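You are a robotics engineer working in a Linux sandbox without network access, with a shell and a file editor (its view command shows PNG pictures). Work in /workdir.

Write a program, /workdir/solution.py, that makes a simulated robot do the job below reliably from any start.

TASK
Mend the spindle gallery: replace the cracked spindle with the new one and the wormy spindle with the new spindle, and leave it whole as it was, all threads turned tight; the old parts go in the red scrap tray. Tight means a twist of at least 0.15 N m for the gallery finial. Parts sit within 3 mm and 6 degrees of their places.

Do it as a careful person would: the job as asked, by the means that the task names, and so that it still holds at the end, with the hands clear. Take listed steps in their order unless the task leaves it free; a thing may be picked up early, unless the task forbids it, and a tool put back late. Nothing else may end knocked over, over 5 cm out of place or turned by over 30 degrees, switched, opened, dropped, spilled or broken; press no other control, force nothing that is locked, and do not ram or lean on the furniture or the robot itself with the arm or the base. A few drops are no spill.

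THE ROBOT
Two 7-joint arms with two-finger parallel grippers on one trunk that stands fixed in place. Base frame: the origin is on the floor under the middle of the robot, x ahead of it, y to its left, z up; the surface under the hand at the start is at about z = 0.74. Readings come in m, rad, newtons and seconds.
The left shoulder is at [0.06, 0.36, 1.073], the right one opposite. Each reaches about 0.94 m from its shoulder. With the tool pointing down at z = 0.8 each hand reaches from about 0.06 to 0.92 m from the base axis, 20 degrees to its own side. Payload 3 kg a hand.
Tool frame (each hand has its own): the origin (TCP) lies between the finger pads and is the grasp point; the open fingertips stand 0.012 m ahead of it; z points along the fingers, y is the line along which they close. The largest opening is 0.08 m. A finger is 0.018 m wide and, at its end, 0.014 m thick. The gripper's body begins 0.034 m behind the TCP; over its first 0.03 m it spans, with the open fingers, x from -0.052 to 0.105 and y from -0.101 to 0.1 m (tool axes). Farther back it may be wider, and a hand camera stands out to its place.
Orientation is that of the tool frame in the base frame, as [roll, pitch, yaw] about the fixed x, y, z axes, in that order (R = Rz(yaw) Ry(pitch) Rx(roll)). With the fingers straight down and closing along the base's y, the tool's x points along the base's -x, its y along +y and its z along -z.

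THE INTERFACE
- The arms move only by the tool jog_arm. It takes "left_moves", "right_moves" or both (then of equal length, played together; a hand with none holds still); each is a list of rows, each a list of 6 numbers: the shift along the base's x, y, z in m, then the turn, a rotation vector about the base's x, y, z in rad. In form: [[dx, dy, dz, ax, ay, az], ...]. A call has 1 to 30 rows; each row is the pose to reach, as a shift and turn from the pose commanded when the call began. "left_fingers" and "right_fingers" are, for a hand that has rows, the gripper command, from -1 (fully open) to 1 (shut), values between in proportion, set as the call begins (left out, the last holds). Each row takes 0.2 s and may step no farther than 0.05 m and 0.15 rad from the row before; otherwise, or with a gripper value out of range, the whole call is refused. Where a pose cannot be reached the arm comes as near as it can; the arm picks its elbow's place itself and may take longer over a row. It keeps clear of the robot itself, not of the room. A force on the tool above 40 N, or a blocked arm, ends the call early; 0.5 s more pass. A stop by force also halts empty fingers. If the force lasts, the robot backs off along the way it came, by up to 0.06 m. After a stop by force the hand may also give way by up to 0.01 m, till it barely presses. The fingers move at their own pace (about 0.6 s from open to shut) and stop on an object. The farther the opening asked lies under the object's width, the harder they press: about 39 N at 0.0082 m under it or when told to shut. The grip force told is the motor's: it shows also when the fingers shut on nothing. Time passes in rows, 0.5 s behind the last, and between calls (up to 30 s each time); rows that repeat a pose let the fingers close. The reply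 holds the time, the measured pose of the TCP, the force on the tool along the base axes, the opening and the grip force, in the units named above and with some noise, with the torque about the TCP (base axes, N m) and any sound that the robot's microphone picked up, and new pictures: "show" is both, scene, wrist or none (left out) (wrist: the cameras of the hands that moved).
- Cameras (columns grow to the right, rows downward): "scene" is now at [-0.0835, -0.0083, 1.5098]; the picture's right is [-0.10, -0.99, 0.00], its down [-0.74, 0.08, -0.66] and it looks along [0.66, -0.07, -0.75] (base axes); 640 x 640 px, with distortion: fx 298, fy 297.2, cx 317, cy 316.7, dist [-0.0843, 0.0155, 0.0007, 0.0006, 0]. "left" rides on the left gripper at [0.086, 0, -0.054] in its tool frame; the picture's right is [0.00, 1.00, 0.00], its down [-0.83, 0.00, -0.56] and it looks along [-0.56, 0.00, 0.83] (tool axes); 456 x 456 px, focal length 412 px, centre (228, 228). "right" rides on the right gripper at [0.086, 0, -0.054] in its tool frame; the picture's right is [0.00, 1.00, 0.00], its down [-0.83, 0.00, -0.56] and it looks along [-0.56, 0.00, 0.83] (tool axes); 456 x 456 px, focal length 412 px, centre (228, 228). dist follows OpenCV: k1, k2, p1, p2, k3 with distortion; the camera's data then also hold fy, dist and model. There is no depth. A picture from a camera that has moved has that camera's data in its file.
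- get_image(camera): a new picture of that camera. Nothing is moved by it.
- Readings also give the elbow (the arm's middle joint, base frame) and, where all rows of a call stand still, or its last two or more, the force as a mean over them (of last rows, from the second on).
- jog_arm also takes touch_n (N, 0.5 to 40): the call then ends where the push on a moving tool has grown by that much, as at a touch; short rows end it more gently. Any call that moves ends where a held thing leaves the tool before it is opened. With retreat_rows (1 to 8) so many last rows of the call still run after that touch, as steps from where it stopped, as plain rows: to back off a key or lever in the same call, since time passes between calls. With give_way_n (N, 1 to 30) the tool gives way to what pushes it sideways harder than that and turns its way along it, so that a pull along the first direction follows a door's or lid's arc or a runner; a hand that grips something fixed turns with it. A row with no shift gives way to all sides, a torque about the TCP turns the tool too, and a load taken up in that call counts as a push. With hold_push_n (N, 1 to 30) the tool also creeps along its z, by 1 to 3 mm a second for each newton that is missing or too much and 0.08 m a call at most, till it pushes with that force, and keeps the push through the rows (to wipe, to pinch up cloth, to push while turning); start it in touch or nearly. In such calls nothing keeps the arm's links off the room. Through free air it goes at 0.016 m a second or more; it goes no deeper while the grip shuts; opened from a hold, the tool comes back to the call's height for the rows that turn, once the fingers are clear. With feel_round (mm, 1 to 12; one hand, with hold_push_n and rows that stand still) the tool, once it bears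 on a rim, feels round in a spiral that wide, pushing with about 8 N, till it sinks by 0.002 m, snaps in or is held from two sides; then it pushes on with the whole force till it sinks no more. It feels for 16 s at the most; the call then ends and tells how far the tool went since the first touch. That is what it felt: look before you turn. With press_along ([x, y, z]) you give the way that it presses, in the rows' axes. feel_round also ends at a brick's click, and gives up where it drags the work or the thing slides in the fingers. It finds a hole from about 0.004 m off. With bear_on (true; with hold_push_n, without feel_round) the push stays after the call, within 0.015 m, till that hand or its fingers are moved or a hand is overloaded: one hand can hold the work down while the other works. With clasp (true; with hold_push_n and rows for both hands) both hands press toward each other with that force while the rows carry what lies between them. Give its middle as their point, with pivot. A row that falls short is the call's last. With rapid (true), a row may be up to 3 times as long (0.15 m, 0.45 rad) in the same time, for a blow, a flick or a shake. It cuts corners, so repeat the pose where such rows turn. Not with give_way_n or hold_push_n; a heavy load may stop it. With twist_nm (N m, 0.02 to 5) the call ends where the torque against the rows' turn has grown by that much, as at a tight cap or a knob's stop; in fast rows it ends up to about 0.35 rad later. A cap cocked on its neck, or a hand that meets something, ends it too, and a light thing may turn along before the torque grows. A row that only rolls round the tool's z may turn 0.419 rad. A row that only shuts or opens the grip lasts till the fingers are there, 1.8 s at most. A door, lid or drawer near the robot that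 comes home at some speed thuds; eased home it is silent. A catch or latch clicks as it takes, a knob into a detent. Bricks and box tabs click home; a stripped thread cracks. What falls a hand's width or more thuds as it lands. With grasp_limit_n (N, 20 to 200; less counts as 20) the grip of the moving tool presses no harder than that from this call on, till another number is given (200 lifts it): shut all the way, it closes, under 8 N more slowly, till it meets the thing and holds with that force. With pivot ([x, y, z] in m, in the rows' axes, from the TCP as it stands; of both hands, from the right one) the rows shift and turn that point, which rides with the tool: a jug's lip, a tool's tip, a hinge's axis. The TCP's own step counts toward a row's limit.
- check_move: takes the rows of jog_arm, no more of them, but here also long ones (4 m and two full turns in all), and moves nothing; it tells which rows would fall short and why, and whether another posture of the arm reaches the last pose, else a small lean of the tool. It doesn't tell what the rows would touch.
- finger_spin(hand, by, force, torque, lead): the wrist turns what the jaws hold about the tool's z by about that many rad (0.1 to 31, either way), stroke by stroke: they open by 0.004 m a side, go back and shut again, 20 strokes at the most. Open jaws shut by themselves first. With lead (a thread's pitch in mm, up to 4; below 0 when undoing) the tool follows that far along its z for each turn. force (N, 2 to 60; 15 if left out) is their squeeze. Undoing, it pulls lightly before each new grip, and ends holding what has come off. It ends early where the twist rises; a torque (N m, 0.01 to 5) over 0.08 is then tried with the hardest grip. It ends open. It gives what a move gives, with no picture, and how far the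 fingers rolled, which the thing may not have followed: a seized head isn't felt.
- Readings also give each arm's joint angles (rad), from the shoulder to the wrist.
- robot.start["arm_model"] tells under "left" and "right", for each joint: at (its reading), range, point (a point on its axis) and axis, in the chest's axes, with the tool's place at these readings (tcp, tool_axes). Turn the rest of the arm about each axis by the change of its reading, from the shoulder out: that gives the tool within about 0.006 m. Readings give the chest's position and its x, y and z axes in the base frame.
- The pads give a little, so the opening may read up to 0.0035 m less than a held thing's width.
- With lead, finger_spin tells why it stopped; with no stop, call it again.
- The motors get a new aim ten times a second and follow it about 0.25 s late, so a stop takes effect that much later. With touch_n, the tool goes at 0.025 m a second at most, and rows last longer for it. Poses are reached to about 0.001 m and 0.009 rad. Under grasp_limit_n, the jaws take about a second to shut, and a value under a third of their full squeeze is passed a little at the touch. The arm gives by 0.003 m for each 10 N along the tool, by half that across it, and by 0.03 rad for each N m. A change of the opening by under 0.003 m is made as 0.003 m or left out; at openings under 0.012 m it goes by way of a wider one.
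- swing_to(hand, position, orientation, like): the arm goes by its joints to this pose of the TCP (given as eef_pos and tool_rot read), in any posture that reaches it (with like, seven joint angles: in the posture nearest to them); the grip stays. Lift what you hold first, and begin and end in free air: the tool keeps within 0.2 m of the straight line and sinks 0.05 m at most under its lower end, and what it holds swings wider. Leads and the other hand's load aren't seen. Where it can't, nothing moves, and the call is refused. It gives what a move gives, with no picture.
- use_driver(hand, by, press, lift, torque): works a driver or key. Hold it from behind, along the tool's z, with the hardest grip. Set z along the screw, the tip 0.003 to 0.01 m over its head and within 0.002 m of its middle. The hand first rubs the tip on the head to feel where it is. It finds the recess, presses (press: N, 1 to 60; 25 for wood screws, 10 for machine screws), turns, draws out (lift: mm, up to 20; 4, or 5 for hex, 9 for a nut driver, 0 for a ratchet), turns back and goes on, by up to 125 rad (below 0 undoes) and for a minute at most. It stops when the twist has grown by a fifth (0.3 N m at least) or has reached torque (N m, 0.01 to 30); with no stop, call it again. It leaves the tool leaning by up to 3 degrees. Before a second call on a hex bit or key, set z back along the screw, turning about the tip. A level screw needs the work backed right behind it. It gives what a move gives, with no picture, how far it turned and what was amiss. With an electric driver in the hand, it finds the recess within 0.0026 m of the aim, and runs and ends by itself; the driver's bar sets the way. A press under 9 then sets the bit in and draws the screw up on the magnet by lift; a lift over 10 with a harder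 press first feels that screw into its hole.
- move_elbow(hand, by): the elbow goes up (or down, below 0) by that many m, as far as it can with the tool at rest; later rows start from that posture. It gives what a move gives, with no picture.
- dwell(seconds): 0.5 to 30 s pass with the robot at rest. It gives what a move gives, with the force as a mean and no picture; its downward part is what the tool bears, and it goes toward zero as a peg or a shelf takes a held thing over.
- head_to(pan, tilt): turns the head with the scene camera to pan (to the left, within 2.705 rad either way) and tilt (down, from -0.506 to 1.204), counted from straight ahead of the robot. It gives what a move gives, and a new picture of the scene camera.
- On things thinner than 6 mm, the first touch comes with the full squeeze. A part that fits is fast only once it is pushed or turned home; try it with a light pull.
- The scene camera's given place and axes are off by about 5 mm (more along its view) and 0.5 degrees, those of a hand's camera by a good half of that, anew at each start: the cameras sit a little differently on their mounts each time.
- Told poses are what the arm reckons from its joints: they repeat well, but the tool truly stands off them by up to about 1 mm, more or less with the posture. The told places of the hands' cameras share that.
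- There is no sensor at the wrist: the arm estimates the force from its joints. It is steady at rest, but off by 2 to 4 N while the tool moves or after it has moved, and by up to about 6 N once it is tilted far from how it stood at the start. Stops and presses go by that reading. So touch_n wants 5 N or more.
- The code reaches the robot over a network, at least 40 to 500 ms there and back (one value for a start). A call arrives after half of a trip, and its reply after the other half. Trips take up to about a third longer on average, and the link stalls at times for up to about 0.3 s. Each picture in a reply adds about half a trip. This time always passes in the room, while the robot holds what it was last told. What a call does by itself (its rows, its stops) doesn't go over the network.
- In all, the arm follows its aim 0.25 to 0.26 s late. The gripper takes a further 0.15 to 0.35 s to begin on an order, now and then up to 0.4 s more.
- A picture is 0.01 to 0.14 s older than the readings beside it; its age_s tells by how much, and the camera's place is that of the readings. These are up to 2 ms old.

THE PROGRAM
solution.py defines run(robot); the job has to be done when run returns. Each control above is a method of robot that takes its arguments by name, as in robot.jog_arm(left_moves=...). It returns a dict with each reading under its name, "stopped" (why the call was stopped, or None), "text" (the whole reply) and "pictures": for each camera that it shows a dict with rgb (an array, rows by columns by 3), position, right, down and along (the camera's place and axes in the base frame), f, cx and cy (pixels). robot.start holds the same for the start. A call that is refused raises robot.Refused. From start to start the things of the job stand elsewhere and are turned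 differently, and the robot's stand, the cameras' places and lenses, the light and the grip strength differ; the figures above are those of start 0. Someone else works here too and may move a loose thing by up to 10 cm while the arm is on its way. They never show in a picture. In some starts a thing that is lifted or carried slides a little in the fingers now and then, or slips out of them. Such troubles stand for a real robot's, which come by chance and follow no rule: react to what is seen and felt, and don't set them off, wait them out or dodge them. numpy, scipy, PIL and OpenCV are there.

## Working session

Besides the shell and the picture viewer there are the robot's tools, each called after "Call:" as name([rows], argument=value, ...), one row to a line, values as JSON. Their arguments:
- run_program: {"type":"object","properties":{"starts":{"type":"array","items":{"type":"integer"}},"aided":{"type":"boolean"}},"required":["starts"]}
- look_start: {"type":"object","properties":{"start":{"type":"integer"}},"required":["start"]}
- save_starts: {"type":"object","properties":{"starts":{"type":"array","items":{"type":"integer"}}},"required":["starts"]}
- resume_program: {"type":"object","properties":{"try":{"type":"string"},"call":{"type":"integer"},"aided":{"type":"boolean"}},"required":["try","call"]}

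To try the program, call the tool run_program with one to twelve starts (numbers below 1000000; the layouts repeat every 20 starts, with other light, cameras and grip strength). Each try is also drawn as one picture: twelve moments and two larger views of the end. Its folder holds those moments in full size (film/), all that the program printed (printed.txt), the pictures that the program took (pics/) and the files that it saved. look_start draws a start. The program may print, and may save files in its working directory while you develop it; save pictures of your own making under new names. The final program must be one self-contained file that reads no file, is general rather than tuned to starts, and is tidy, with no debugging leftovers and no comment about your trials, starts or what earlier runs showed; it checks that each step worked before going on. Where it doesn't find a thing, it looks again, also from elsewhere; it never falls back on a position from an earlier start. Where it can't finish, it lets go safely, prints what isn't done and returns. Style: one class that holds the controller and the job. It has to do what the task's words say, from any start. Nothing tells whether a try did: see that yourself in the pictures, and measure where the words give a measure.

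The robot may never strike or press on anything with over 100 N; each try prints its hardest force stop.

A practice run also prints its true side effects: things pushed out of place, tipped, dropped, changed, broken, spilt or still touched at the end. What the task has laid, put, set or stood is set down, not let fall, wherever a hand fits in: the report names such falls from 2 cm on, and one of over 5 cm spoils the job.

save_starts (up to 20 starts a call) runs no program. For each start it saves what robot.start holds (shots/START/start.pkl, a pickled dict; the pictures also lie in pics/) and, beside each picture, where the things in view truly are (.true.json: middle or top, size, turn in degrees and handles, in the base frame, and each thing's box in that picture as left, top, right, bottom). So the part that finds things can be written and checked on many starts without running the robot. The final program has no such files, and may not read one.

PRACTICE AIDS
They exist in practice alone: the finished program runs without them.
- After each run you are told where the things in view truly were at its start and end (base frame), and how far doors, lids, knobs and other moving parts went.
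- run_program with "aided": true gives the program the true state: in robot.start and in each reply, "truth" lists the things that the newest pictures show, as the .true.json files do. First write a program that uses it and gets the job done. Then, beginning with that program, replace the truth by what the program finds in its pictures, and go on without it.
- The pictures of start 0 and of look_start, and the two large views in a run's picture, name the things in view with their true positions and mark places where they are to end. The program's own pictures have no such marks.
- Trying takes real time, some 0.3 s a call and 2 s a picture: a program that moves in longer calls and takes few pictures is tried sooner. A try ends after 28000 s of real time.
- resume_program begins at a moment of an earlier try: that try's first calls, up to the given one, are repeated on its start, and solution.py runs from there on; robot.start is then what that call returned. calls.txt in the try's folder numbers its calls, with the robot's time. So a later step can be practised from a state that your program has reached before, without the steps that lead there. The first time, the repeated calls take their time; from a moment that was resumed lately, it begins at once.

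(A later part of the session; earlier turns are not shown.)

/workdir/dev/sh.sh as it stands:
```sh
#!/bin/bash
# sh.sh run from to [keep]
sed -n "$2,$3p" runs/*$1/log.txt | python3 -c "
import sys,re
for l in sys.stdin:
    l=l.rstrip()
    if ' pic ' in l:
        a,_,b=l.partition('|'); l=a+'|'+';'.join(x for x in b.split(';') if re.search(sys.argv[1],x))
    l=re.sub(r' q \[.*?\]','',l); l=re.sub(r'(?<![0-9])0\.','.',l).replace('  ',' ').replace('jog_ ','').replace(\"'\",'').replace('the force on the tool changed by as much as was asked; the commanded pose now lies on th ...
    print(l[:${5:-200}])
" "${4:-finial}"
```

Call:
run_program(starts=[92,93,94,95,96,97,98,99,100,101,102,105], aided=true)

```text
start 92: the program ran to its end; ended at 996 s after 397 calls; force stops 0; side effects: none; picture: runs/034_start92/film.png
truly, at the start (base frame, m): spindle middle [0.515, 0.085, 0.808], turned -90.0 degrees; spindle middle [0.67, -0.053, 0.818], turned -90.0 degrees; spindle middle [0.515, 0.025, 0.808], turned -90.0 degrees; spindle middle [0.67, -0.207, 0.818], turned -90.0 degrees; top rail middle [0.67, -0.105, 0.869], turned -90.0 degrees; gallery finial middle [0.67, -0.105, 0.891], turned -90.0 degrees; cracked spindle middle [0.67, -0.003, 0.818], turned -90.0 degrees; wormy spindle middle [0.67, -0.157, 0.818], turned -90.0 degrees; scrap tray top [0.503, -0.268, 0.744], turned -74.0 degrees; red tape gun middle [0.614, 0.334, 0.769], turned 10.0 degrees; red scrap tray middle [0.503, -0.268, 0.757], turned -74.0 degrees; gallery base middle [0.67, -0.105, 0.817], turned -90.0 degrees
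truly, at the end (base frame, m): spindle middle [0.67, -0.156, 0.818], turned -91.0 degrees; spindle middle [0.67, -0.053, 0.818], turned -91.0 degrees; spindle middle [0.671, -0.003, 0.818], turned -90.0 degrees; spindle middle [0.67, -0.206, 0.818], turned -91.0 degrees; top rail middle [0.67, -0.104, 0.869], turned -90.0 degrees; gallery finial middle [0.67, -0.104, 0.891], turned 149.0 degrees; cracked spindle middle [0.495, -0.238, 0.754], turned 135.0 degrees; wormy spindle middle [0.472, -0.221, 0.754], turned -37.0 degrees; scrap tray top [0.503, -0.268, 0.744], turned -74.0 degrees; red scrap tray middle [0.503, -0.268, 0.757], turned -74.0 degrees; brown carton back bottom flap middle [0.489, 0.585, 0.751], turned to 0.0 degrees (shut 90.0, open 0.0); red tape gun middle [0.614, 0.334, 0.769], turned 10.0 degrees; brown carton back wall middle [0.58, 0.585, 0.751], turned to 178.0 degrees (shut 90.0, open 0.0)
truly, parts that move: brown carton right bottom flap turns from 90 (shut) to 0 (open) degrees: -0 at the start, -0 to -0 on the way, -0 at the end; brown carton back bottom flap turns from 90 (shut) to 0 (open) degrees: 0 at the start, 0 to 0 on the way, 0 at the end; brown carton right wall turns from 90 (shut) to 0 (open) degrees: 2 at the start, 2 to 2 on the way, 2 at the end; brown carton back wall turns from 90 (shut) to 0 (open) degrees: 178 at the start, 178 to 178 on the way, 178 at the end
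The gallery is mended.

start 93: the program ran to its end; ended at 933 s after 351 calls; force stops 0; side effects: none; picture: runs/034_start93/film.png
truly, at the start (base frame, m): spindle middle [0.465, 0.185, 0.808], turned -90.0 degrees; spindle middle [0.62, 0.047, 0.818], turned -90.0 degrees; spindle middle [0.465, 0.125, 0.808], turned -90.0 degrees; spindle middle [0.62, -0.107, 0.818], turned -90.0 degrees; top rail middle [0.62, -0.005, 0.869], turned -90.0 degrees; gallery finial middle [0.62, -0.005, 0.891], turned -90.0 degrees; cracked spindle middle [0.62, 0.097, 0.818], turned -90.0 degrees; wormy spindle middle [0.62, -0.057, 0.818], turned -90.0 degrees; scrap tray top [0.467, -0.104, 0.744], turned -95.0 degrees; red scrap tray middle [0.467, -0.104, 0.757], turned -95.0 degrees; gallery base middle [0.62, -0.005, 0.817], turned -90.0 degrees; red tape gun middle [0.564, 0.434, 0.769], turned 10.0 degrees
truly, at the end (base frame, m): spindle middle [0.619, -0.058, 0.818], turned -94.0 degrees; spindle middle [0.619, 0.046, 0.818], turned -94.0 degrees; spindle middle [0.619, 0.096, 0.818], turned -95.0 degrees; spindle middle [0.619, -0.108, 0.818], turned -91.0 degrees; top rail middle [0.62, -0.007, 0.869], turned -90.0 degrees; gallery finial middle [0.619, -0.006, 0.891], turned 145.0 degrees; cracked spindle middle [0.457, -0.108, 0.754], turned -170.0 degrees; wormy spindle middle [0.487, -0.089, 0.754], turned -170.0 degrees; scrap tray top [0.467, -0.104, 0.744], turned -95.0 degrees; red tape gun middle [0.564, 0.434, 0.769], turned 10.0 degrees; brown carton back bottom flap middle [0.439, 0.685, 0.751], turned to 0.0 degrees (shut 90.0, open 0.0)
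truly, parts that move: brown carton right bottom flap turns from 90 (shut) to 0 (open) degrees: -0 at the start, -0 to -0 on the way, -0 at the end; brown carton back bottom flap turns from 90 (shut) to 0 (open) degrees: 0 at the start, 0 to 0 on the way, 0 at the end
The gallery is mended.

start 94: the program ran to its end; ended at 1236 s after 465 calls; force stops 0; side effects: none; picture: runs/034_start94/film.png
truly, at the start (base frame, m): spindle middle [0.515, 0.235, 0.808], turned -90.0 degrees; spindle middle [0.67, 0.097, 0.818], turned -90.0 degrees; spindle middle [0.515, 0.175, 0.808], turned -90.0 degrees; spindle middle [0.67, -0.057, 0.818], turned -90.0 degrees; top rail middle [0.67, 0.045, 0.869], turned -90.0 degrees; gallery finial middle [0.67, 0.045, 0.891], turned -90.0 degrees; cracked spindle middle [0.67, 0.147, 0.818], turned -90.0 degrees; wormy spindle middle [0.67, -0.007, 0.818], turned -90.0 degrees; scrap tray top [0.497, -0.13, 0.744], turned -86.0 degrees; red scrap tray middle [0.497, -0.13, 0.757], turned -86.0 degrees; gallery base middle [0.67, 0.045, 0.817], turned -90.0 degrees; spindle gallery leaflet middle [0.902, 0.027, 0.873], turned -70.0 degrees; red tape gun middle [0.614, 0.484, 0.769], turned 10.0 degrees
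truly, at the end (base frame, m): spindle middle [0.669, -0.007, 0.818], turned -89.0 degrees; spindle middle [0.67, 0.097, 0.818], turned -90.0 degrees; spindle middle [0.67, 0.147, 0.818], turned -90.0 degrees; spindle middle [0.669, -0.057, 0.818], turned -90.0 degrees; top rail middle [0.671, 0.045, 0.869], turned -90.0 degrees; gallery finial middle [0.67, 0.045, 0.891], turned 143.0 degrees; cracked spindle middle [0.472, -0.137, 0.754], turned -176.0 degrees; wormy spindle middle [0.526, -0.13, 0.754], turned 169.0 degrees; scrap tray top [0.497, -0.13, 0.744], turned -86.0 degrees; red tape gun middle [0.614, 0.484, 0.769], turned 10.0 degrees
Setback: the cracked spindle is not to be found.
The gallery is mended.

start 95: the program ran to its end; ended at 879 s after 362 calls; force stops 0; side effects: none; picture: runs/034_start95/film.png
truly, at the start (base frame, m): spindle middle [0.565, 0.135, 0.808], turned -90.0 degrees; spindle middle [0.72, -0.003, 0.818], turned -90.0 degrees; spindle middle [0.565, 0.075, 0.808], turned -90.0 degrees; spindle middle [0.72, -0.157, 0.818], turned -90.0 degrees; top rail middle [0.72, -0.055, 0.869], turned -90.0 degrees; gallery finial middle [0.72, -0.055, 0.891], turned -90.0 degrees; cracked spindle middle [0.72, 0.047, 0.818], turned -90.0 degrees; wormy spindle middle [0.72, -0.107, 0.818], turned -90.0 degrees; scrap tray top [0.559, -0.237, 0.744], turned -90.0 degrees; red scrap tray middle [0.559, -0.237, 0.757], turned -90.0 degrees; red tape gun middle [0.664, 0.384, 0.769], turned 10.0 degrees; gallery base middle [0.72, -0.055, 0.817], turned -90.0 degrees
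truly, at the end (base frame, m): spindle middle [0.72, -0.107, 0.818], turned -99.0 degrees; spindle middle [0.72, -0.003, 0.818], turned -86.0 degrees; spindle middle [0.72, 0.047, 0.818], turned -81.0 degrees; spindle middle [0.72, -0.157, 0.818], turned -87.0 degrees; top rail middle [0.719, -0.055, 0.869], turned -90.0 degrees; gallery finial middle [0.72, -0.055, 0.891], turned 150.0 degrees; cracked spindle middle [0.581, -0.225, 0.754], turned 150.0 degrees; wormy spindle middle [0.538, -0.193, 0.754], turned -57.0 degrees; scrap tray top [0.559, -0.237, 0.744], turned -90.0 degrees; red scrap tray middle [0.559, -0.237, 0.757], turned -90.0 degrees; brown carton right bottom flap middle [0.542, 0.605, 0.745], turned to -0.0 degrees (shut 90.0, open 0.0); red tape gun middle [0.664, 0.384, 0.769], turned 10.0 degrees; brown carton back bottom flap middle [0.538, 0.635, 0.751], turned to 0.0 degrees (shut 90.0, open 0.0)
truly, parts that move: brown carton right bottom flap turns from 90 (shut) to 0 (open) degrees: -0 at the start, -0 to -0 on the way, -0 at the end; brown carton back bottom flap turns from 90 (shut) to 0 (open) degrees: 0 at the start, 0 to 0 on the way, 0 at the end
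The gallery is mended.

start 96: the program ran to its end; ended at 850 s after 349 calls; force stops 0; side effects: none; picture: runs/034_start96/film.png
truly, at the start (base frame, m): spindle middle [0.515, 0.135, 0.808], turned -90.0 degrees; spindle middle [0.67, -0.003, 0.818], turned -90.0 degrees; spindle middle [0.515, 0.075, 0.808], turned -90.0 degrees; spindle middle [0.67, -0.157, 0.818], turned -90.0 degrees; top rail middle [0.67, -0.055, 0.869], turned -90.0 degrees; gallery finial middle [0.67, -0.055, 0.891], turned -90.0 degrees; cracked spindle middle [0.67, 0.047, 0.818], turned -90.0 degrees; wormy spindle middle [0.67, -0.107, 0.818], turned -90.0 degrees; scrap tray top [0.51, -0.176, 0.744], turned -90.0 degrees; red scrap tray middle [0.51, -0.176, 0.757], turned -90.0 degrees; gallery base middle [0.67, -0.055, 0.817], turned -90.0 degrees; red tape gun middle [0.614, 0.384, 0.769], turned 10.0 degrees
truly, at the end (base frame, m): spindle middle [0.67, -0.106, 0.818], turned -86.0 degrees; spindle middle [0.669, -0.002, 0.818], turned -90.0 degrees; spindle middle [0.67, 0.048, 0.818], turned -90.0 degrees; spindle middle [0.669, -0.156, 0.818], turned -90.0 degrees; top rail middle [0.67, -0.055, 0.869], turned -90.0 degrees; gallery finial middle [0.67, -0.054, 0.891], turned 152.0 degrees; cracked spindle middle [0.507, -0.156, 0.754], turned -32.0 degrees; wormy spindle middle [0.505, -0.2, 0.754], turned 149.0 degrees; scrap tray top [0.51, -0.176, 0.744], turned -90.0 degrees; red tape gun middle [0.614, 0.384, 0.769], turned 10.0 degrees; brown carton right bottom flap middle [0.493, 0.605, 0.745], turned to -0.0 degrees (shut 90.0, open 0.0); brown carton back bottom flap middle [0.489, 0.635, 0.751], turned to 0.0 degrees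 (shut 90.0, open 0.0); red scrap tray middle [0.51, -0.176, 0.757], turned -90.0 degrees; brown carton right wall middle [0.58, 0.605, 0.745], turned to 2.0 degrees (shut 90.0, open 0.0); brown carton back wall middle [0.58, 0.635, 0.751], turned to 178.0 degrees (shut 90.0, open 0.0)
truly, parts that move: brown carton right bottom flap turns from 90 (shut) to 0 (open) degrees: -0 at the start, -0 to -0 on the way, -0 at the end; brown carton back bottom flap turns from 90 (shut) to 0 (open) degrees: 0 at the start, 0 to 0 on the way, 0 at the end; brown carton right wall turns from 90 (shut) to 0 (open) degrees: 2 at the start, 2 to 2 on the way, 2 at the end; brown carton back wall turns from 90 (shut) to 0 (open) degrees: 178 at the start, 178 to 178 on the way, 178 at the end
The gallery is mended.

start 97: the program ran to its end; ended at 1020 s after 361 calls; force stops 0; side effects: none; picture: runs/034_start97/film.png
truly, at the start (base frame, m): spindle middle [0.515, 0.235, 0.808], turned -90.0 degrees; spindle middle [0.67, 0.097, 0.818], turned -90.0 degrees; spindle middle [0.515, 0.175, 0.808], turned -90.0 degrees; spindle middle [0.67, -0.057, 0.818], turned -90.0 degrees; top rail middle [0.67, 0.045, 0.869], turned -90.0 degrees; gallery finial middle [0.67, 0.045, 0.891], turned -90.0 degrees; cracked spindle middle [0.67, 0.147, 0.818], turned -90.0 degrees; wormy spindle middle [0.67, -0.007, 0.818], turned -90.0 degrees; scrap tray top [0.503, -0.034, 0.744], turned -84.0 degrees; red scrap tray middle [0.503, -0.034, 0.757], turned -84.0 degrees; gallery base middle [0.67, 0.045, 0.817], turned -90.0 degrees; red tape gun middle [0.614, 0.484, 0.769], turned 10.0 degrees
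truly, at the end (base frame, m): spindle middle [0.67, -0.007, 0.818], turned -90.0 degrees; spindle middle [0.67, 0.097, 0.818], turned -90.0 degrees; spindle middle [0.669, 0.147, 0.818], turned -90.0 degrees; spindle middle [0.669, -0.057, 0.818], turned -90.0 degrees; top rail middle [0.67, 0.046, 0.869], turned -90.0 degrees; gallery finial middle [0.67, 0.045, 0.891], turned 124.0 degrees; cracked spindle middle [0.49, -0.033, 0.754], turned -159.0 degrees; wormy spindle middle [0.529, -0.032, 0.754], turned -174.0 degrees; scrap tray top [0.503, -0.034, 0.744], turned -84.0 degrees; red tape gun middle [0.614, 0.484, 0.769], turned 10.0 degrees
The gallery is mended.

start 98: the program ran to its end; ended at 929 s after 373 calls; force stops 0; side effects: none; picture: runs/034_start98/film.png
truly, at the start (base frame, m): spindle middle [0.515, 0.135, 0.808], turned -90.0 degrees; spindle middle [0.67, -0.003, 0.818], turned -90.0 degrees; spindle middle [0.515, 0.075, 0.808], turned -90.0 degrees; spindle middle [0.67, -0.157, 0.818], turned -90.0 degrees; top rail middle [0.67, -0.055, 0.869], turned -90.0 degrees; gallery finial middle [0.67, -0.055, 0.891], turned -90.0 degrees; cracked spindle middle [0.67, 0.047, 0.818], turned -90.0 degrees; wormy spindle middle [0.67, -0.107, 0.818], turned -90.0 degrees; scrap tray top [0.501, -0.204, 0.744], turned -83.0 degrees; red tape gun middle [0.614, 0.384, 0.769], turned 10.0 degrees; gallery base middle [0.67, -0.055, 0.817], turned -90.0 degrees; red scrap tray middle [0.501, -0.204, 0.757], turned -83.0 degrees; spindle gallery leaflet middle [0.888, 0.045, 0.873], turned -76.0 degrees
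truly, at the end (base frame, m): spindle middle [0.67, -0.107, 0.818], turned -91.0 degrees; spindle middle [0.671, -0.003, 0.818], turned -97.0 degrees; spindle middle [0.671, 0.047, 0.818], turned -98.0 degrees; spindle middle [0.67, -0.158, 0.818], turned -93.0 degrees; top rail middle [0.671, -0.055, 0.869], turned -90.0 degrees; gallery finial middle [0.671, -0.056, 0.891], turned -133.0 degrees; cracked spindle middle [0.497, -0.188, 0.754], turned 158.0 degrees; wormy spindle middle [0.506, -0.247, 0.754], turned 128.0 degrees; scrap tray top [0.501, -0.204, 0.744], turned -83.0 degrees; red tape gun middle [0.614, 0.384, 0.769], turned 10.0 degrees; brown carton right bottom flap middle [0.492, 0.605, 0.745], turned to -0.0 degrees (shut 90.0, open 0.0); red scrap tray middle [0.501, -0.204, 0.757], turned -83.0 degrees; brown carton back bottom flap middle [0.488, 0.635, 0.751], turned to 0.0 degrees (shut 90.0, open 0.0); brown carton back wall middle [0.58, 0.635, 0.751], turned to 178.0 degrees (shut 90.0, open 0.0)
truly, parts that move: brown carton right bottom flap turns from 90 (shut) to 0 (open) degrees: -0 at the start, -0 to -0 on the way, -0 at the end; brown carton back bottom flap turns from 90 (shut) to 0 (open) degrees: 0 at the start, 0 to 0 on the way, 0 at the end; brown carton right wall turns from 90 (shut) to 0 (open) degrees: 2 at the start, 2 to 2 on the way, 2 at the end; brown carton back wall turns from 90 (shut) to 0 (open) degrees: 178 at the start, 178 to 178 on the way, 178 at the end
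The gallery is mended.

start 99: the program ran to its end; ended at 861 s after 348 calls; force stops 0; side effects: none; picture: runs/034_start99/film.png
truly, at the start (base frame, m): spindle middle [0.465, 0.185, 0.808], turned -90.0 degrees; spindle middle [0.62, 0.047, 0.818], turned -90.0 degrees; spindle middle [0.465, 0.125, 0.808], turned -90.0 degrees; spindle middle [0.62, -0.107, 0.818], turned -90.0 degrees; top rail middle [0.62, -0.005, 0.869], turned -90.0 degrees; gallery finial middle [0.62, -0.005, 0.891], turned -90.0 degrees; cracked spindle middle [0.62, 0.097, 0.818], turned -90.0 degrees; wormy spindle middle [0.62, -0.057, 0.818], turned -90.0 degrees; scrap tray top [0.464, -0.131, 0.744], turned -77.0 degrees; gallery base middle [0.62, -0.005, 0.817], turned -90.0 degrees; red scrap tray middle [0.464, -0.131, 0.757], turned -77.0 degrees; spindle gallery leaflet middle [0.819, 0.09, 0.873], turned -82.0 degrees; red tape gun middle [0.564, 0.434, 0.769], turned 10.0 degrees
truly, at the end (base frame, m): spindle middle [0.62, -0.057, 0.818], turned -88.0 degrees; spindle middle [0.619, 0.047, 0.818], turned -90.0 degrees; spindle middle [0.62, 0.097, 0.818], turned -99.0 degrees; spindle middle [0.62, -0.107, 0.818], turned -88.0 degrees; top rail middle [0.619, -0.004, 0.869], turned -90.0 degrees; gallery finial middle [0.619, -0.005, 0.891], turned 141.0 degrees; cracked spindle middle [0.421, -0.147, 0.754], turned 13.0 degrees; wormy spindle middle [0.463, -0.136, 0.754], turned -168.0 degrees; scrap tray top [0.464, -0.131, 0.744], turned -77.0 degrees; red tape gun middle [0.564, 0.434, 0.769], turned 10.0 degrees; brown carton back bottom flap middle [0.439, 0.685, 0.751], turned to 0.0 degrees (shut 90.0, open 0.0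)
truly, parts that move: brown carton right bottom flap turns from 90 (shut) to 0 (open) degrees: -0 at the start, -0 to -0 on the way, -0 at the end; brown carton back bottom flap turns from 90 (shut) to 0 (open) degrees: 0 at the start, 0 to 0 on the way, 0 at the end
The gallery is mended.

start 100: the program ran to its end; ended at 896 s after 358 calls; force stops 0; side effects: none; picture: runs/034_start100/film.png
truly, at the start (base frame, m): spindle middle [0.515, 0.185, 0.808], turned -90.0 degrees; spindle middle [0.67, 0.047, 0.818], turned -90.0 degrees; spindle middle [0.515, 0.125, 0.808], turned -90.0 degrees; spindle middle [0.67, -0.107, 0.818], turned -90.0 degrees; top rail middle [0.67, -0.005, 0.869], turned -90.0 degrees; gallery finial middle [0.67, -0.005, 0.891], turned -90.0 degrees; cracked spindle middle [0.67, 0.097, 0.818], turned -90.0 degrees; wormy spindle middle [0.67, -0.057, 0.818], turned -90.0 degrees; scrap tray top [0.497, -0.109, 0.744], turned -90.0 degrees; gallery base middle [0.67, -0.005, 0.817], turned -90.0 degrees; spindle gallery leaflet middle [0.837, -0.047, 0.873], turned -93.0 degrees; red scrap tray middle [0.497, -0.109, 0.757], turned -90.0 degrees
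truly, at the end (base frame, m): spindle middle [0.67, -0.057, 0.818], turned -84.0 degrees; spindle middle [0.671, 0.048, 0.818], turned -85.0 degrees; spindle middle [0.67, 0.098, 0.818], turned -92.0 degrees; spindle middle [0.669, -0.107, 0.818], turned -85.0 degrees; top rail middle [0.67, -0.004, 0.869], turned -90.0 degrees; gallery finial middle [0.67, -0.004, 0.891], turned 126.0 degrees; cracked spindle middle [0.484, -0.117, 0.754], turned -165.0 degrees; wormy spindle middle [0.525, -0.093, 0.754], turned 179.0 degrees; scrap tray top [0.497, -0.109, 0.744], turned -90.0 degrees; red tape gun middle [0.614, 0.434, 0.769], turned 10.0 degrees; brown carton right bottom flap middle [0.492, 0.655, 0.745], turned to -0.0 degrees (shut 90.0, open 0.0); brown carton back bottom flap middle [0.488, 0.685, 0.751], turned to 0.0 degrees (shut 90.0, open 0.0)
truly, parts that move: brown carton right bottom flap turns from 90 (shut) to 0 (open) degrees: -0 at the start, -0 to -0 on the way, -0 at the end; brown carton back bottom flap turns from 90 (shut) to 0 (open) degrees: 0 at the start, 0 to 0 on the way, 0 at the end
The gallery is mended.

start 101: the program ran to its end; ended at 927 s after 389 calls; force stops 0; side effects: none; picture: runs/034_start101/film.png
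truly, at the start (base frame, m): spindle middle [0.515, 0.135, 0.808], turned -90.0 degrees; spindle middle [0.67, -0.003, 0.818], turned -90.0 degrees; spindle middle [0.515, 0.075, 0.808], turned -90.0 degrees; spindle middle [0.67, -0.157, 0.818], turned -90.0 degrees; top rail middle [0.67, -0.055, 0.869], turned -90.0 degrees; gallery finial middle [0.67, -0.055, 0.891], turned -90.0 degrees; cracked spindle middle [0.67, 0.047, 0.818], turned -90.0 degrees; wormy spindle middle [0.67, -0.107, 0.818], turned -90.0 degrees; scrap tray top [0.512, -0.159, 0.744], turned -85.0 degrees; red tape gun middle [0.614, 0.384, 0.769], turned 10.0 degrees; red scrap tray middle [0.512, -0.159, 0.757], turned -85.0 degrees; gallery base middle [0.67, -0.055, 0.817], turned -90.0 degrees; spindle gallery leaflet middle [0.867, -0.079, 0.873], turned -102.0 degrees
truly, at the end (base frame, m): spindle middle [0.671, -0.108, 0.818], turned -86.0 degrees; spindle middle [0.671, -0.004, 0.818], turned -85.0 degrees; spindle middle [0.671, 0.046, 0.818], turned -88.0 degrees; spindle middle [0.671, -0.158, 0.818], turned -86.0 degrees; top rail middle [0.671, -0.056, 0.869], turned -90.0 degrees; gallery finial middle [0.671, -0.056, 0.891], turned -113.0 degrees; cracked spindle middle [0.491, -0.163, 0.754], turned 169.0 degrees; wormy spindle middle [0.531, -0.176, 0.754], turned -25.0 degrees; scrap tray top [0.512, -0.159, 0.744], turned -85.0 degrees; red tape gun middle [0.614, 0.384, 0.769], turned 10.0 degrees; brown carton right bottom flap middle [0.492, 0.605, 0.745], turned to -0.0 degrees (shut 90.0, open 0.0); brown carton back bottom flap middle [0.488, 0.635, 0.751], turned to 0.0 degrees (shut 90.0, open 0.0); red scrap tray middle [0.512, -0.159, 0.757],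 turned -85.0 degrees; brown carton back wall middle [0.58, 0.635, 0.751], turned to 178.0 degrees (shut 90.0, open 0.0)
truly, parts that move: brown carton right bottom flap turns from 90 (shut) to 0 (open) degrees: -0 at the start, -0 to -0 on the way, -0 at the end; brown carton back bottom flap turns from 90 (shut) to 0 (open) degrees: 0 at the start, 0 to 0 on the way, 0 at the end; brown carton back wall turns from 90 (shut) to 0 (open) degrees: 178 at the start, 178 to 178 on the way, 178 at the end
The gallery is mended.

start 102: the program ran to its end; ended at 1039 s after 372 calls; force stops 0; side effects: none; picture: runs/034_start102/film.png
truly, at the start (base frame, m): spindle middle [0.565, 0.085, 0.808], turned -90.0 degrees; spindle middle [0.72, -0.053, 0.818], turned -90.0 degrees; spindle middle [0.565, 0.025, 0.808], turned -90.0 degrees; spindle middle [0.72, -0.207, 0.818], turned -90.0 degrees; top rail middle [0.72, -0.105, 0.869], turned -90.0 degrees; gallery finial middle [0.72, -0.105, 0.891], turned -90.0 degrees; cracked spindle middle [0.72, -0.003, 0.818], turned -90.0 degrees; wormy spindle middle [0.72, -0.157, 0.818], turned -90.0 degrees; scrap tray top [0.558, -0.151, 0.744], turned 167.0 degrees; red tape gun middle [0.664, 0.334, 0.769], turned 10.0 degrees; red scrap tray middle [0.558, -0.151, 0.757], turned 167.0 degrees; gallery base middle [0.72, -0.105, 0.817], turned -90.0 degrees
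truly, at the end (base frame, m): spindle middle [0.719, -0.158, 0.818], turned -90.0 degrees; spindle middle [0.72, -0.053, 0.818], turned -90.0 degrees; spindle middle [0.721, -0.003, 0.818], turned -81.0 degrees; spindle middle [0.72, -0.208, 0.818], turned -90.0 degrees; top rail middle [0.72, -0.106, 0.869], turned -90.0 degrees; gallery finial middle [0.72, -0.105, 0.891], turned -86.0 degrees; cracked spindle middle [0.545, -0.144, 0.754], turned -58.0 degrees; wormy spindle middle [0.593, -0.164, 0.754], turned 138.0 degrees; scrap tray top [0.558, -0.151, 0.744], turned 167.0 degrees; brown carton back bottom flap middle [0.538, 0.585, 0.751], turned to 0.0 degrees (shut 90.0, open 0.0); red tape gun middle [0.664, 0.334, 0.769], turned 10.0 degrees; brown carton back wall middle [0.63, 0.585, 0.751], turned to 178.0 degrees (shut 90.0, open 0.0)
truly, parts that move: brown carton right bottom flap turns from 90 (shut) to 0 (open) degrees: -0 at the start, -0 to -0 on the way, -0 at the end; brown carton back bottom flap turns from 90 (shut) to 0 (open) degrees: 0 at the start, 0 to 0 on the way, 0 at the end; brown carton back wall turns from 90 (shut) to 0 (open) degrees: 178 at the start, 178 to 178 on the way, 178 at the end
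Setback: the finial is no longer where it was seen.
The gallery is mended.

start 105: the program ran to its end; ended at 1062 s after 369 calls; force stops 0; side effects: none; picture: runs/034_start105/film.png
truly, at the start (base frame, m): spindle middle [0.615, 0.135, 0.808], turned -90.0 degrees; spindle middle [0.77, -0.003, 0.818], turned -90.0 degrees; spindle middle [0.615, 0.075, 0.808], turned -90.0 degrees; spindle middle [0.77, -0.157, 0.818], turned -90.0 degrees; top rail middle [0.77, -0.055, 0.869], turned -90.0 degrees; gallery finial middle [0.77, -0.055, 0.891], turned -90.0 degrees; cracked spindle middle [0.77, 0.047, 0.818], turned -90.0 degrees; wormy spindle middle [0.77, -0.107, 0.818], turned -90.0 degrees; scrap tray top [0.629, -0.16, 0.744], turned 94.0 degrees; red scrap tray middle [0.629, -0.16, 0.757], turned 94.0 degrees; red tape gun middle [0.714, 0.384, 0.769], turned 10.0 degrees; gallery base middle [0.77, -0.055, 0.817], turned -90.0 degrees
truly, at the end (base frame, m): spindle middle [0.771, -0.108, 0.818], turned -90.0 degrees; spindle middle [0.771, -0.004, 0.818], turned -88.0 degrees; spindle middle [0.77, 0.046, 0.818], turned -88.0 degrees; spindle middle [0.771, -0.157, 0.818], turned -88.0 degrees; top rail middle [0.77, -0.055, 0.869], turned -90.0 degrees; gallery finial middle [0.771, -0.055, 0.891], turned 155.0 degrees; cracked spindle middle [0.623, -0.143, 0.754], turned 139.0 degrees; wormy spindle middle [0.627, -0.198, 0.754], turned 124.0 degrees; scrap tray top [0.629, -0.16, 0.744], turned 94.0 degrees; brown carton right bottom flap middle [0.592, 0.605, 0.745], turned to -0.0 degrees (shut 90.0, open 0.0); brown carton back bottom flap middle [0.588, 0.635, 0.751], turned to 0.0 degrees (shut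 90.0, open 0.0)
truly, parts that move: brown carton back bottom flap turns from 90 (shut) to 0 (open) degrees: 0 at the start, 0 to 0 on the way, 0 at the end; brown carton right bottom flap turns from 90 (shut) to 0 (open) degrees: -0 at the start, -0 to -0 on the way, -0 at the end
The gallery is mended.
```

```bash
cd /workdir && grep -h CROWDS runs/034_*/log.txt | awk '{print $2, $NF}' | sort | uniq -c; grep -c CROWDS runs/034_*/log.txt | tr '\n' ' '; echo; grep -n "> scrap_spindle\|> lay_in_tray\|< scrap\|XX\|> find\|> release\|< seek" runs/034_start94/log.txt | cut -c1-200 | head -30
```

```text
     35 left look_from
      2 right look_from
runs/034_start100/log.txt:0 runs/034_start101/log.txt:1 runs/034_start102/log.txt:0 runs/034_start105/log.txt:1 runs/034_start92/log.txt:4 runs/034_start93/log.txt:0 runs/034_start94/log.txt:16 runs/034_start95/log.txt:4 runs/034_start96/log.txt:4 runs/034_start97/log.txt:1 runs/034_start98/log.txt:4 runs/034_start99/log.txt:2 
76:   < seek <[0.5157 0.2059 0.7404] h-179.8 t0.0>
114:   < seek <[ 0.4974 -0.1303  0.7397] h3.8 t0.0>
115:  < scrap []
234:    > release right
259:  > scrap_spindle cracked spindle 102
265:    < seek <[ 0.4993 -0.1282  0.7397] h3.9 t0.0>
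266:   < scrap []
272:    < seek <[0.5159 0.2058 0.7397] h-179.9 t0.0>
291:   > lay_in_tray
317:    > release left
327:    < seek <[ 0.4993 -0.1292  0.7397] h3.7 t0.0>
328:   < scrap []
330:    > find left cracked spindle
1105:     XX find the cracked spindle is not to be found
1107:  > scrap_spindle cracked spindle 102
1113:    < seek <[ 0.4992 -0.1282  0.7397] h3.8 t0.0>
1114:   < scrap ['<[ 0.4735 -0.1351  0.7537] h93.7 t90.0>']
1124:    < seek <[0.5159 0.2057 0.7397] h-179.8 t0.0>
1203:    > release left
1207:  > scrap_spindle wormy spindle -52
1214:    < seek <[ 0.4992 -0.1283  0.7397] h3.8 t0.0>
1215:   < scrap ['<[ 0.4741 -0.1365  0.7537] h93.2 t90.0>']
1221:    < seek <[0.5158 0.2059 0.7397] h179.9 t0.0>
1242:   > lay_in_tray
1267:    > release left
1277:    < seek <[ 0.4995 -0.1287  0.7397] h3.8 t0.0>
1278:   < scrap ['<[ 0.5285 -0.1299  0.7537] h-102.2 t90.0>', '<[ 0.4739 -0.1355  0.7537] h-85.8 t90.0>']
1287:    < seek <[0.5158 0.2059 0.7397] h-180.0 t0.0>
1370:    > release left
1454:   > release right
```

```bash
cd /workdir && n=$(grep -n "XX" runs/034_start102/log.txt | head -1 | cut -d: -f1); dev/sh.sh 034_start102 $((n-14)) $((n+2)) finial 200; grep -n "< find\|< free_place" runs/034_start102/log.txt
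```

```text
 > start_finial
  > hold right finial
  > pick_up right finial
   > unfold right
   > park right
     #295 743.4s r n7 -> [.42, -.4095, 1.1004] [3.142, .0, -3.135] F [.8, .2, .3] Tz .05 o .0498 .1
    #296 746.7s r n12 -> [.7206, -.1061, .9467] [-3.14, .002, 3.14] F [-.1, -2.4, .3] Tz .02 o .0498 .1
   > plan_grip right finial <[ .502 -.0255 .7414] h.0 t.0>
   < plan <[ .502 -.0255 .7554] h-105.0 t180.0> cost .19 lean -.00 open .037 [.  .  .014]
    #298 748.6s r n1 {right_fingers: .07499999999999984} -> [.7205, -.1064, .9467] [-3.142, .003, 3.14] F [-1.0, -.3, 1.1] Tz -.01 o .037 .1
    #299 751.6s r n11 -> [.5025, -.0258, .9236] [3.14, .0, -1.834] F [1.0, .2, -.1] Tz -.03 o .037 .0
    #300 753.2s r n3 -> [.5019, -.0257, .8059] [-3.142, -.002, -1.834] F [-1.6, .3, .1] Tz .08 o .037 .2
    #301 pic right | finial [.487, .059, .755] y25 t0
    fit gold <[ .5021 -.0257 .7413] h-.0 t.0> s.00 c.00
   XX pick_up the finial is no longer where it was seen
  #302 755.8s r n4 {touch_n: 20} -> [.5017, -.0258, .8355] [-3.142, .0, -1.834] F [-.2, .4, -.3] Tz .02 o .037 .1
 > refit_finial
216:   < free_place <[ 0.5013 -0.0256  0.7564] h-120.0 t180.0>
738:   < find <[0.487  0.0661 0.7414] h0.0 t0.0>
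```

```bash
cd /workdir && wc -l src/*.py && cat dev/build.sh && ls dev | head -120 && ls
```

```text
  525 src/a_vision.py
 1209 src/b_job.py
 1734 total
#!/bin/bash
cd /workdir
cat src/a_vision.py src/b_job.py > solution.py
[ "$1" = final ] || cat dev/hooks.py >> solution.py
for f in "${@:2}"; do cat $f >> solution.py; done
python3 -m py_compile solution.py && wc -l solution.py; rm -rf __pycache__; date
a_vision_v21.py
a_vision_v22.py
a_vision_v23.py
a_vision_v24.py
b_job_v17.py
b_job_v18.py
b_job_v19_half.py
b_job_v20.py
b_job_v21.py
b_job_v22.py
b_job_v23.py
b_job_v24.py
base.py
build.sh
cases.pkl
data.py
dbg.py
fk.py
geo.py
hooks.py
layouts.py
lg.sh
mont.py
pf.py
sh.sh
st.py
t1.py
t10.py
t11.py
t12.py
t13.py
t14.py
t15.py
t16.py
t17.py
t18.py
t19.py
t2.py
t20.py
t21.py
t22.py
t23.py
t24.py
t25.py
t26.py
t27.py
t28.py
t29.py
t3.py
t30.py
t31.py
t32.py
t33.py
t34.py
t35.py
t36.py
t37.py
t38.py
t4.py
t40.py
t41.py
t42.py
t43.py
t5.py
t6.py
t7.py
t8.py
t9.py
vis.py
x_drops.py
x_finial.py
x_finial61.py
x_force.py
x_jam.py
x_old.py
x_rail.py
x_reach.py
x_tight.py
x_wall.py
dev
pics
runs
shots
solution.py
src
start0
```

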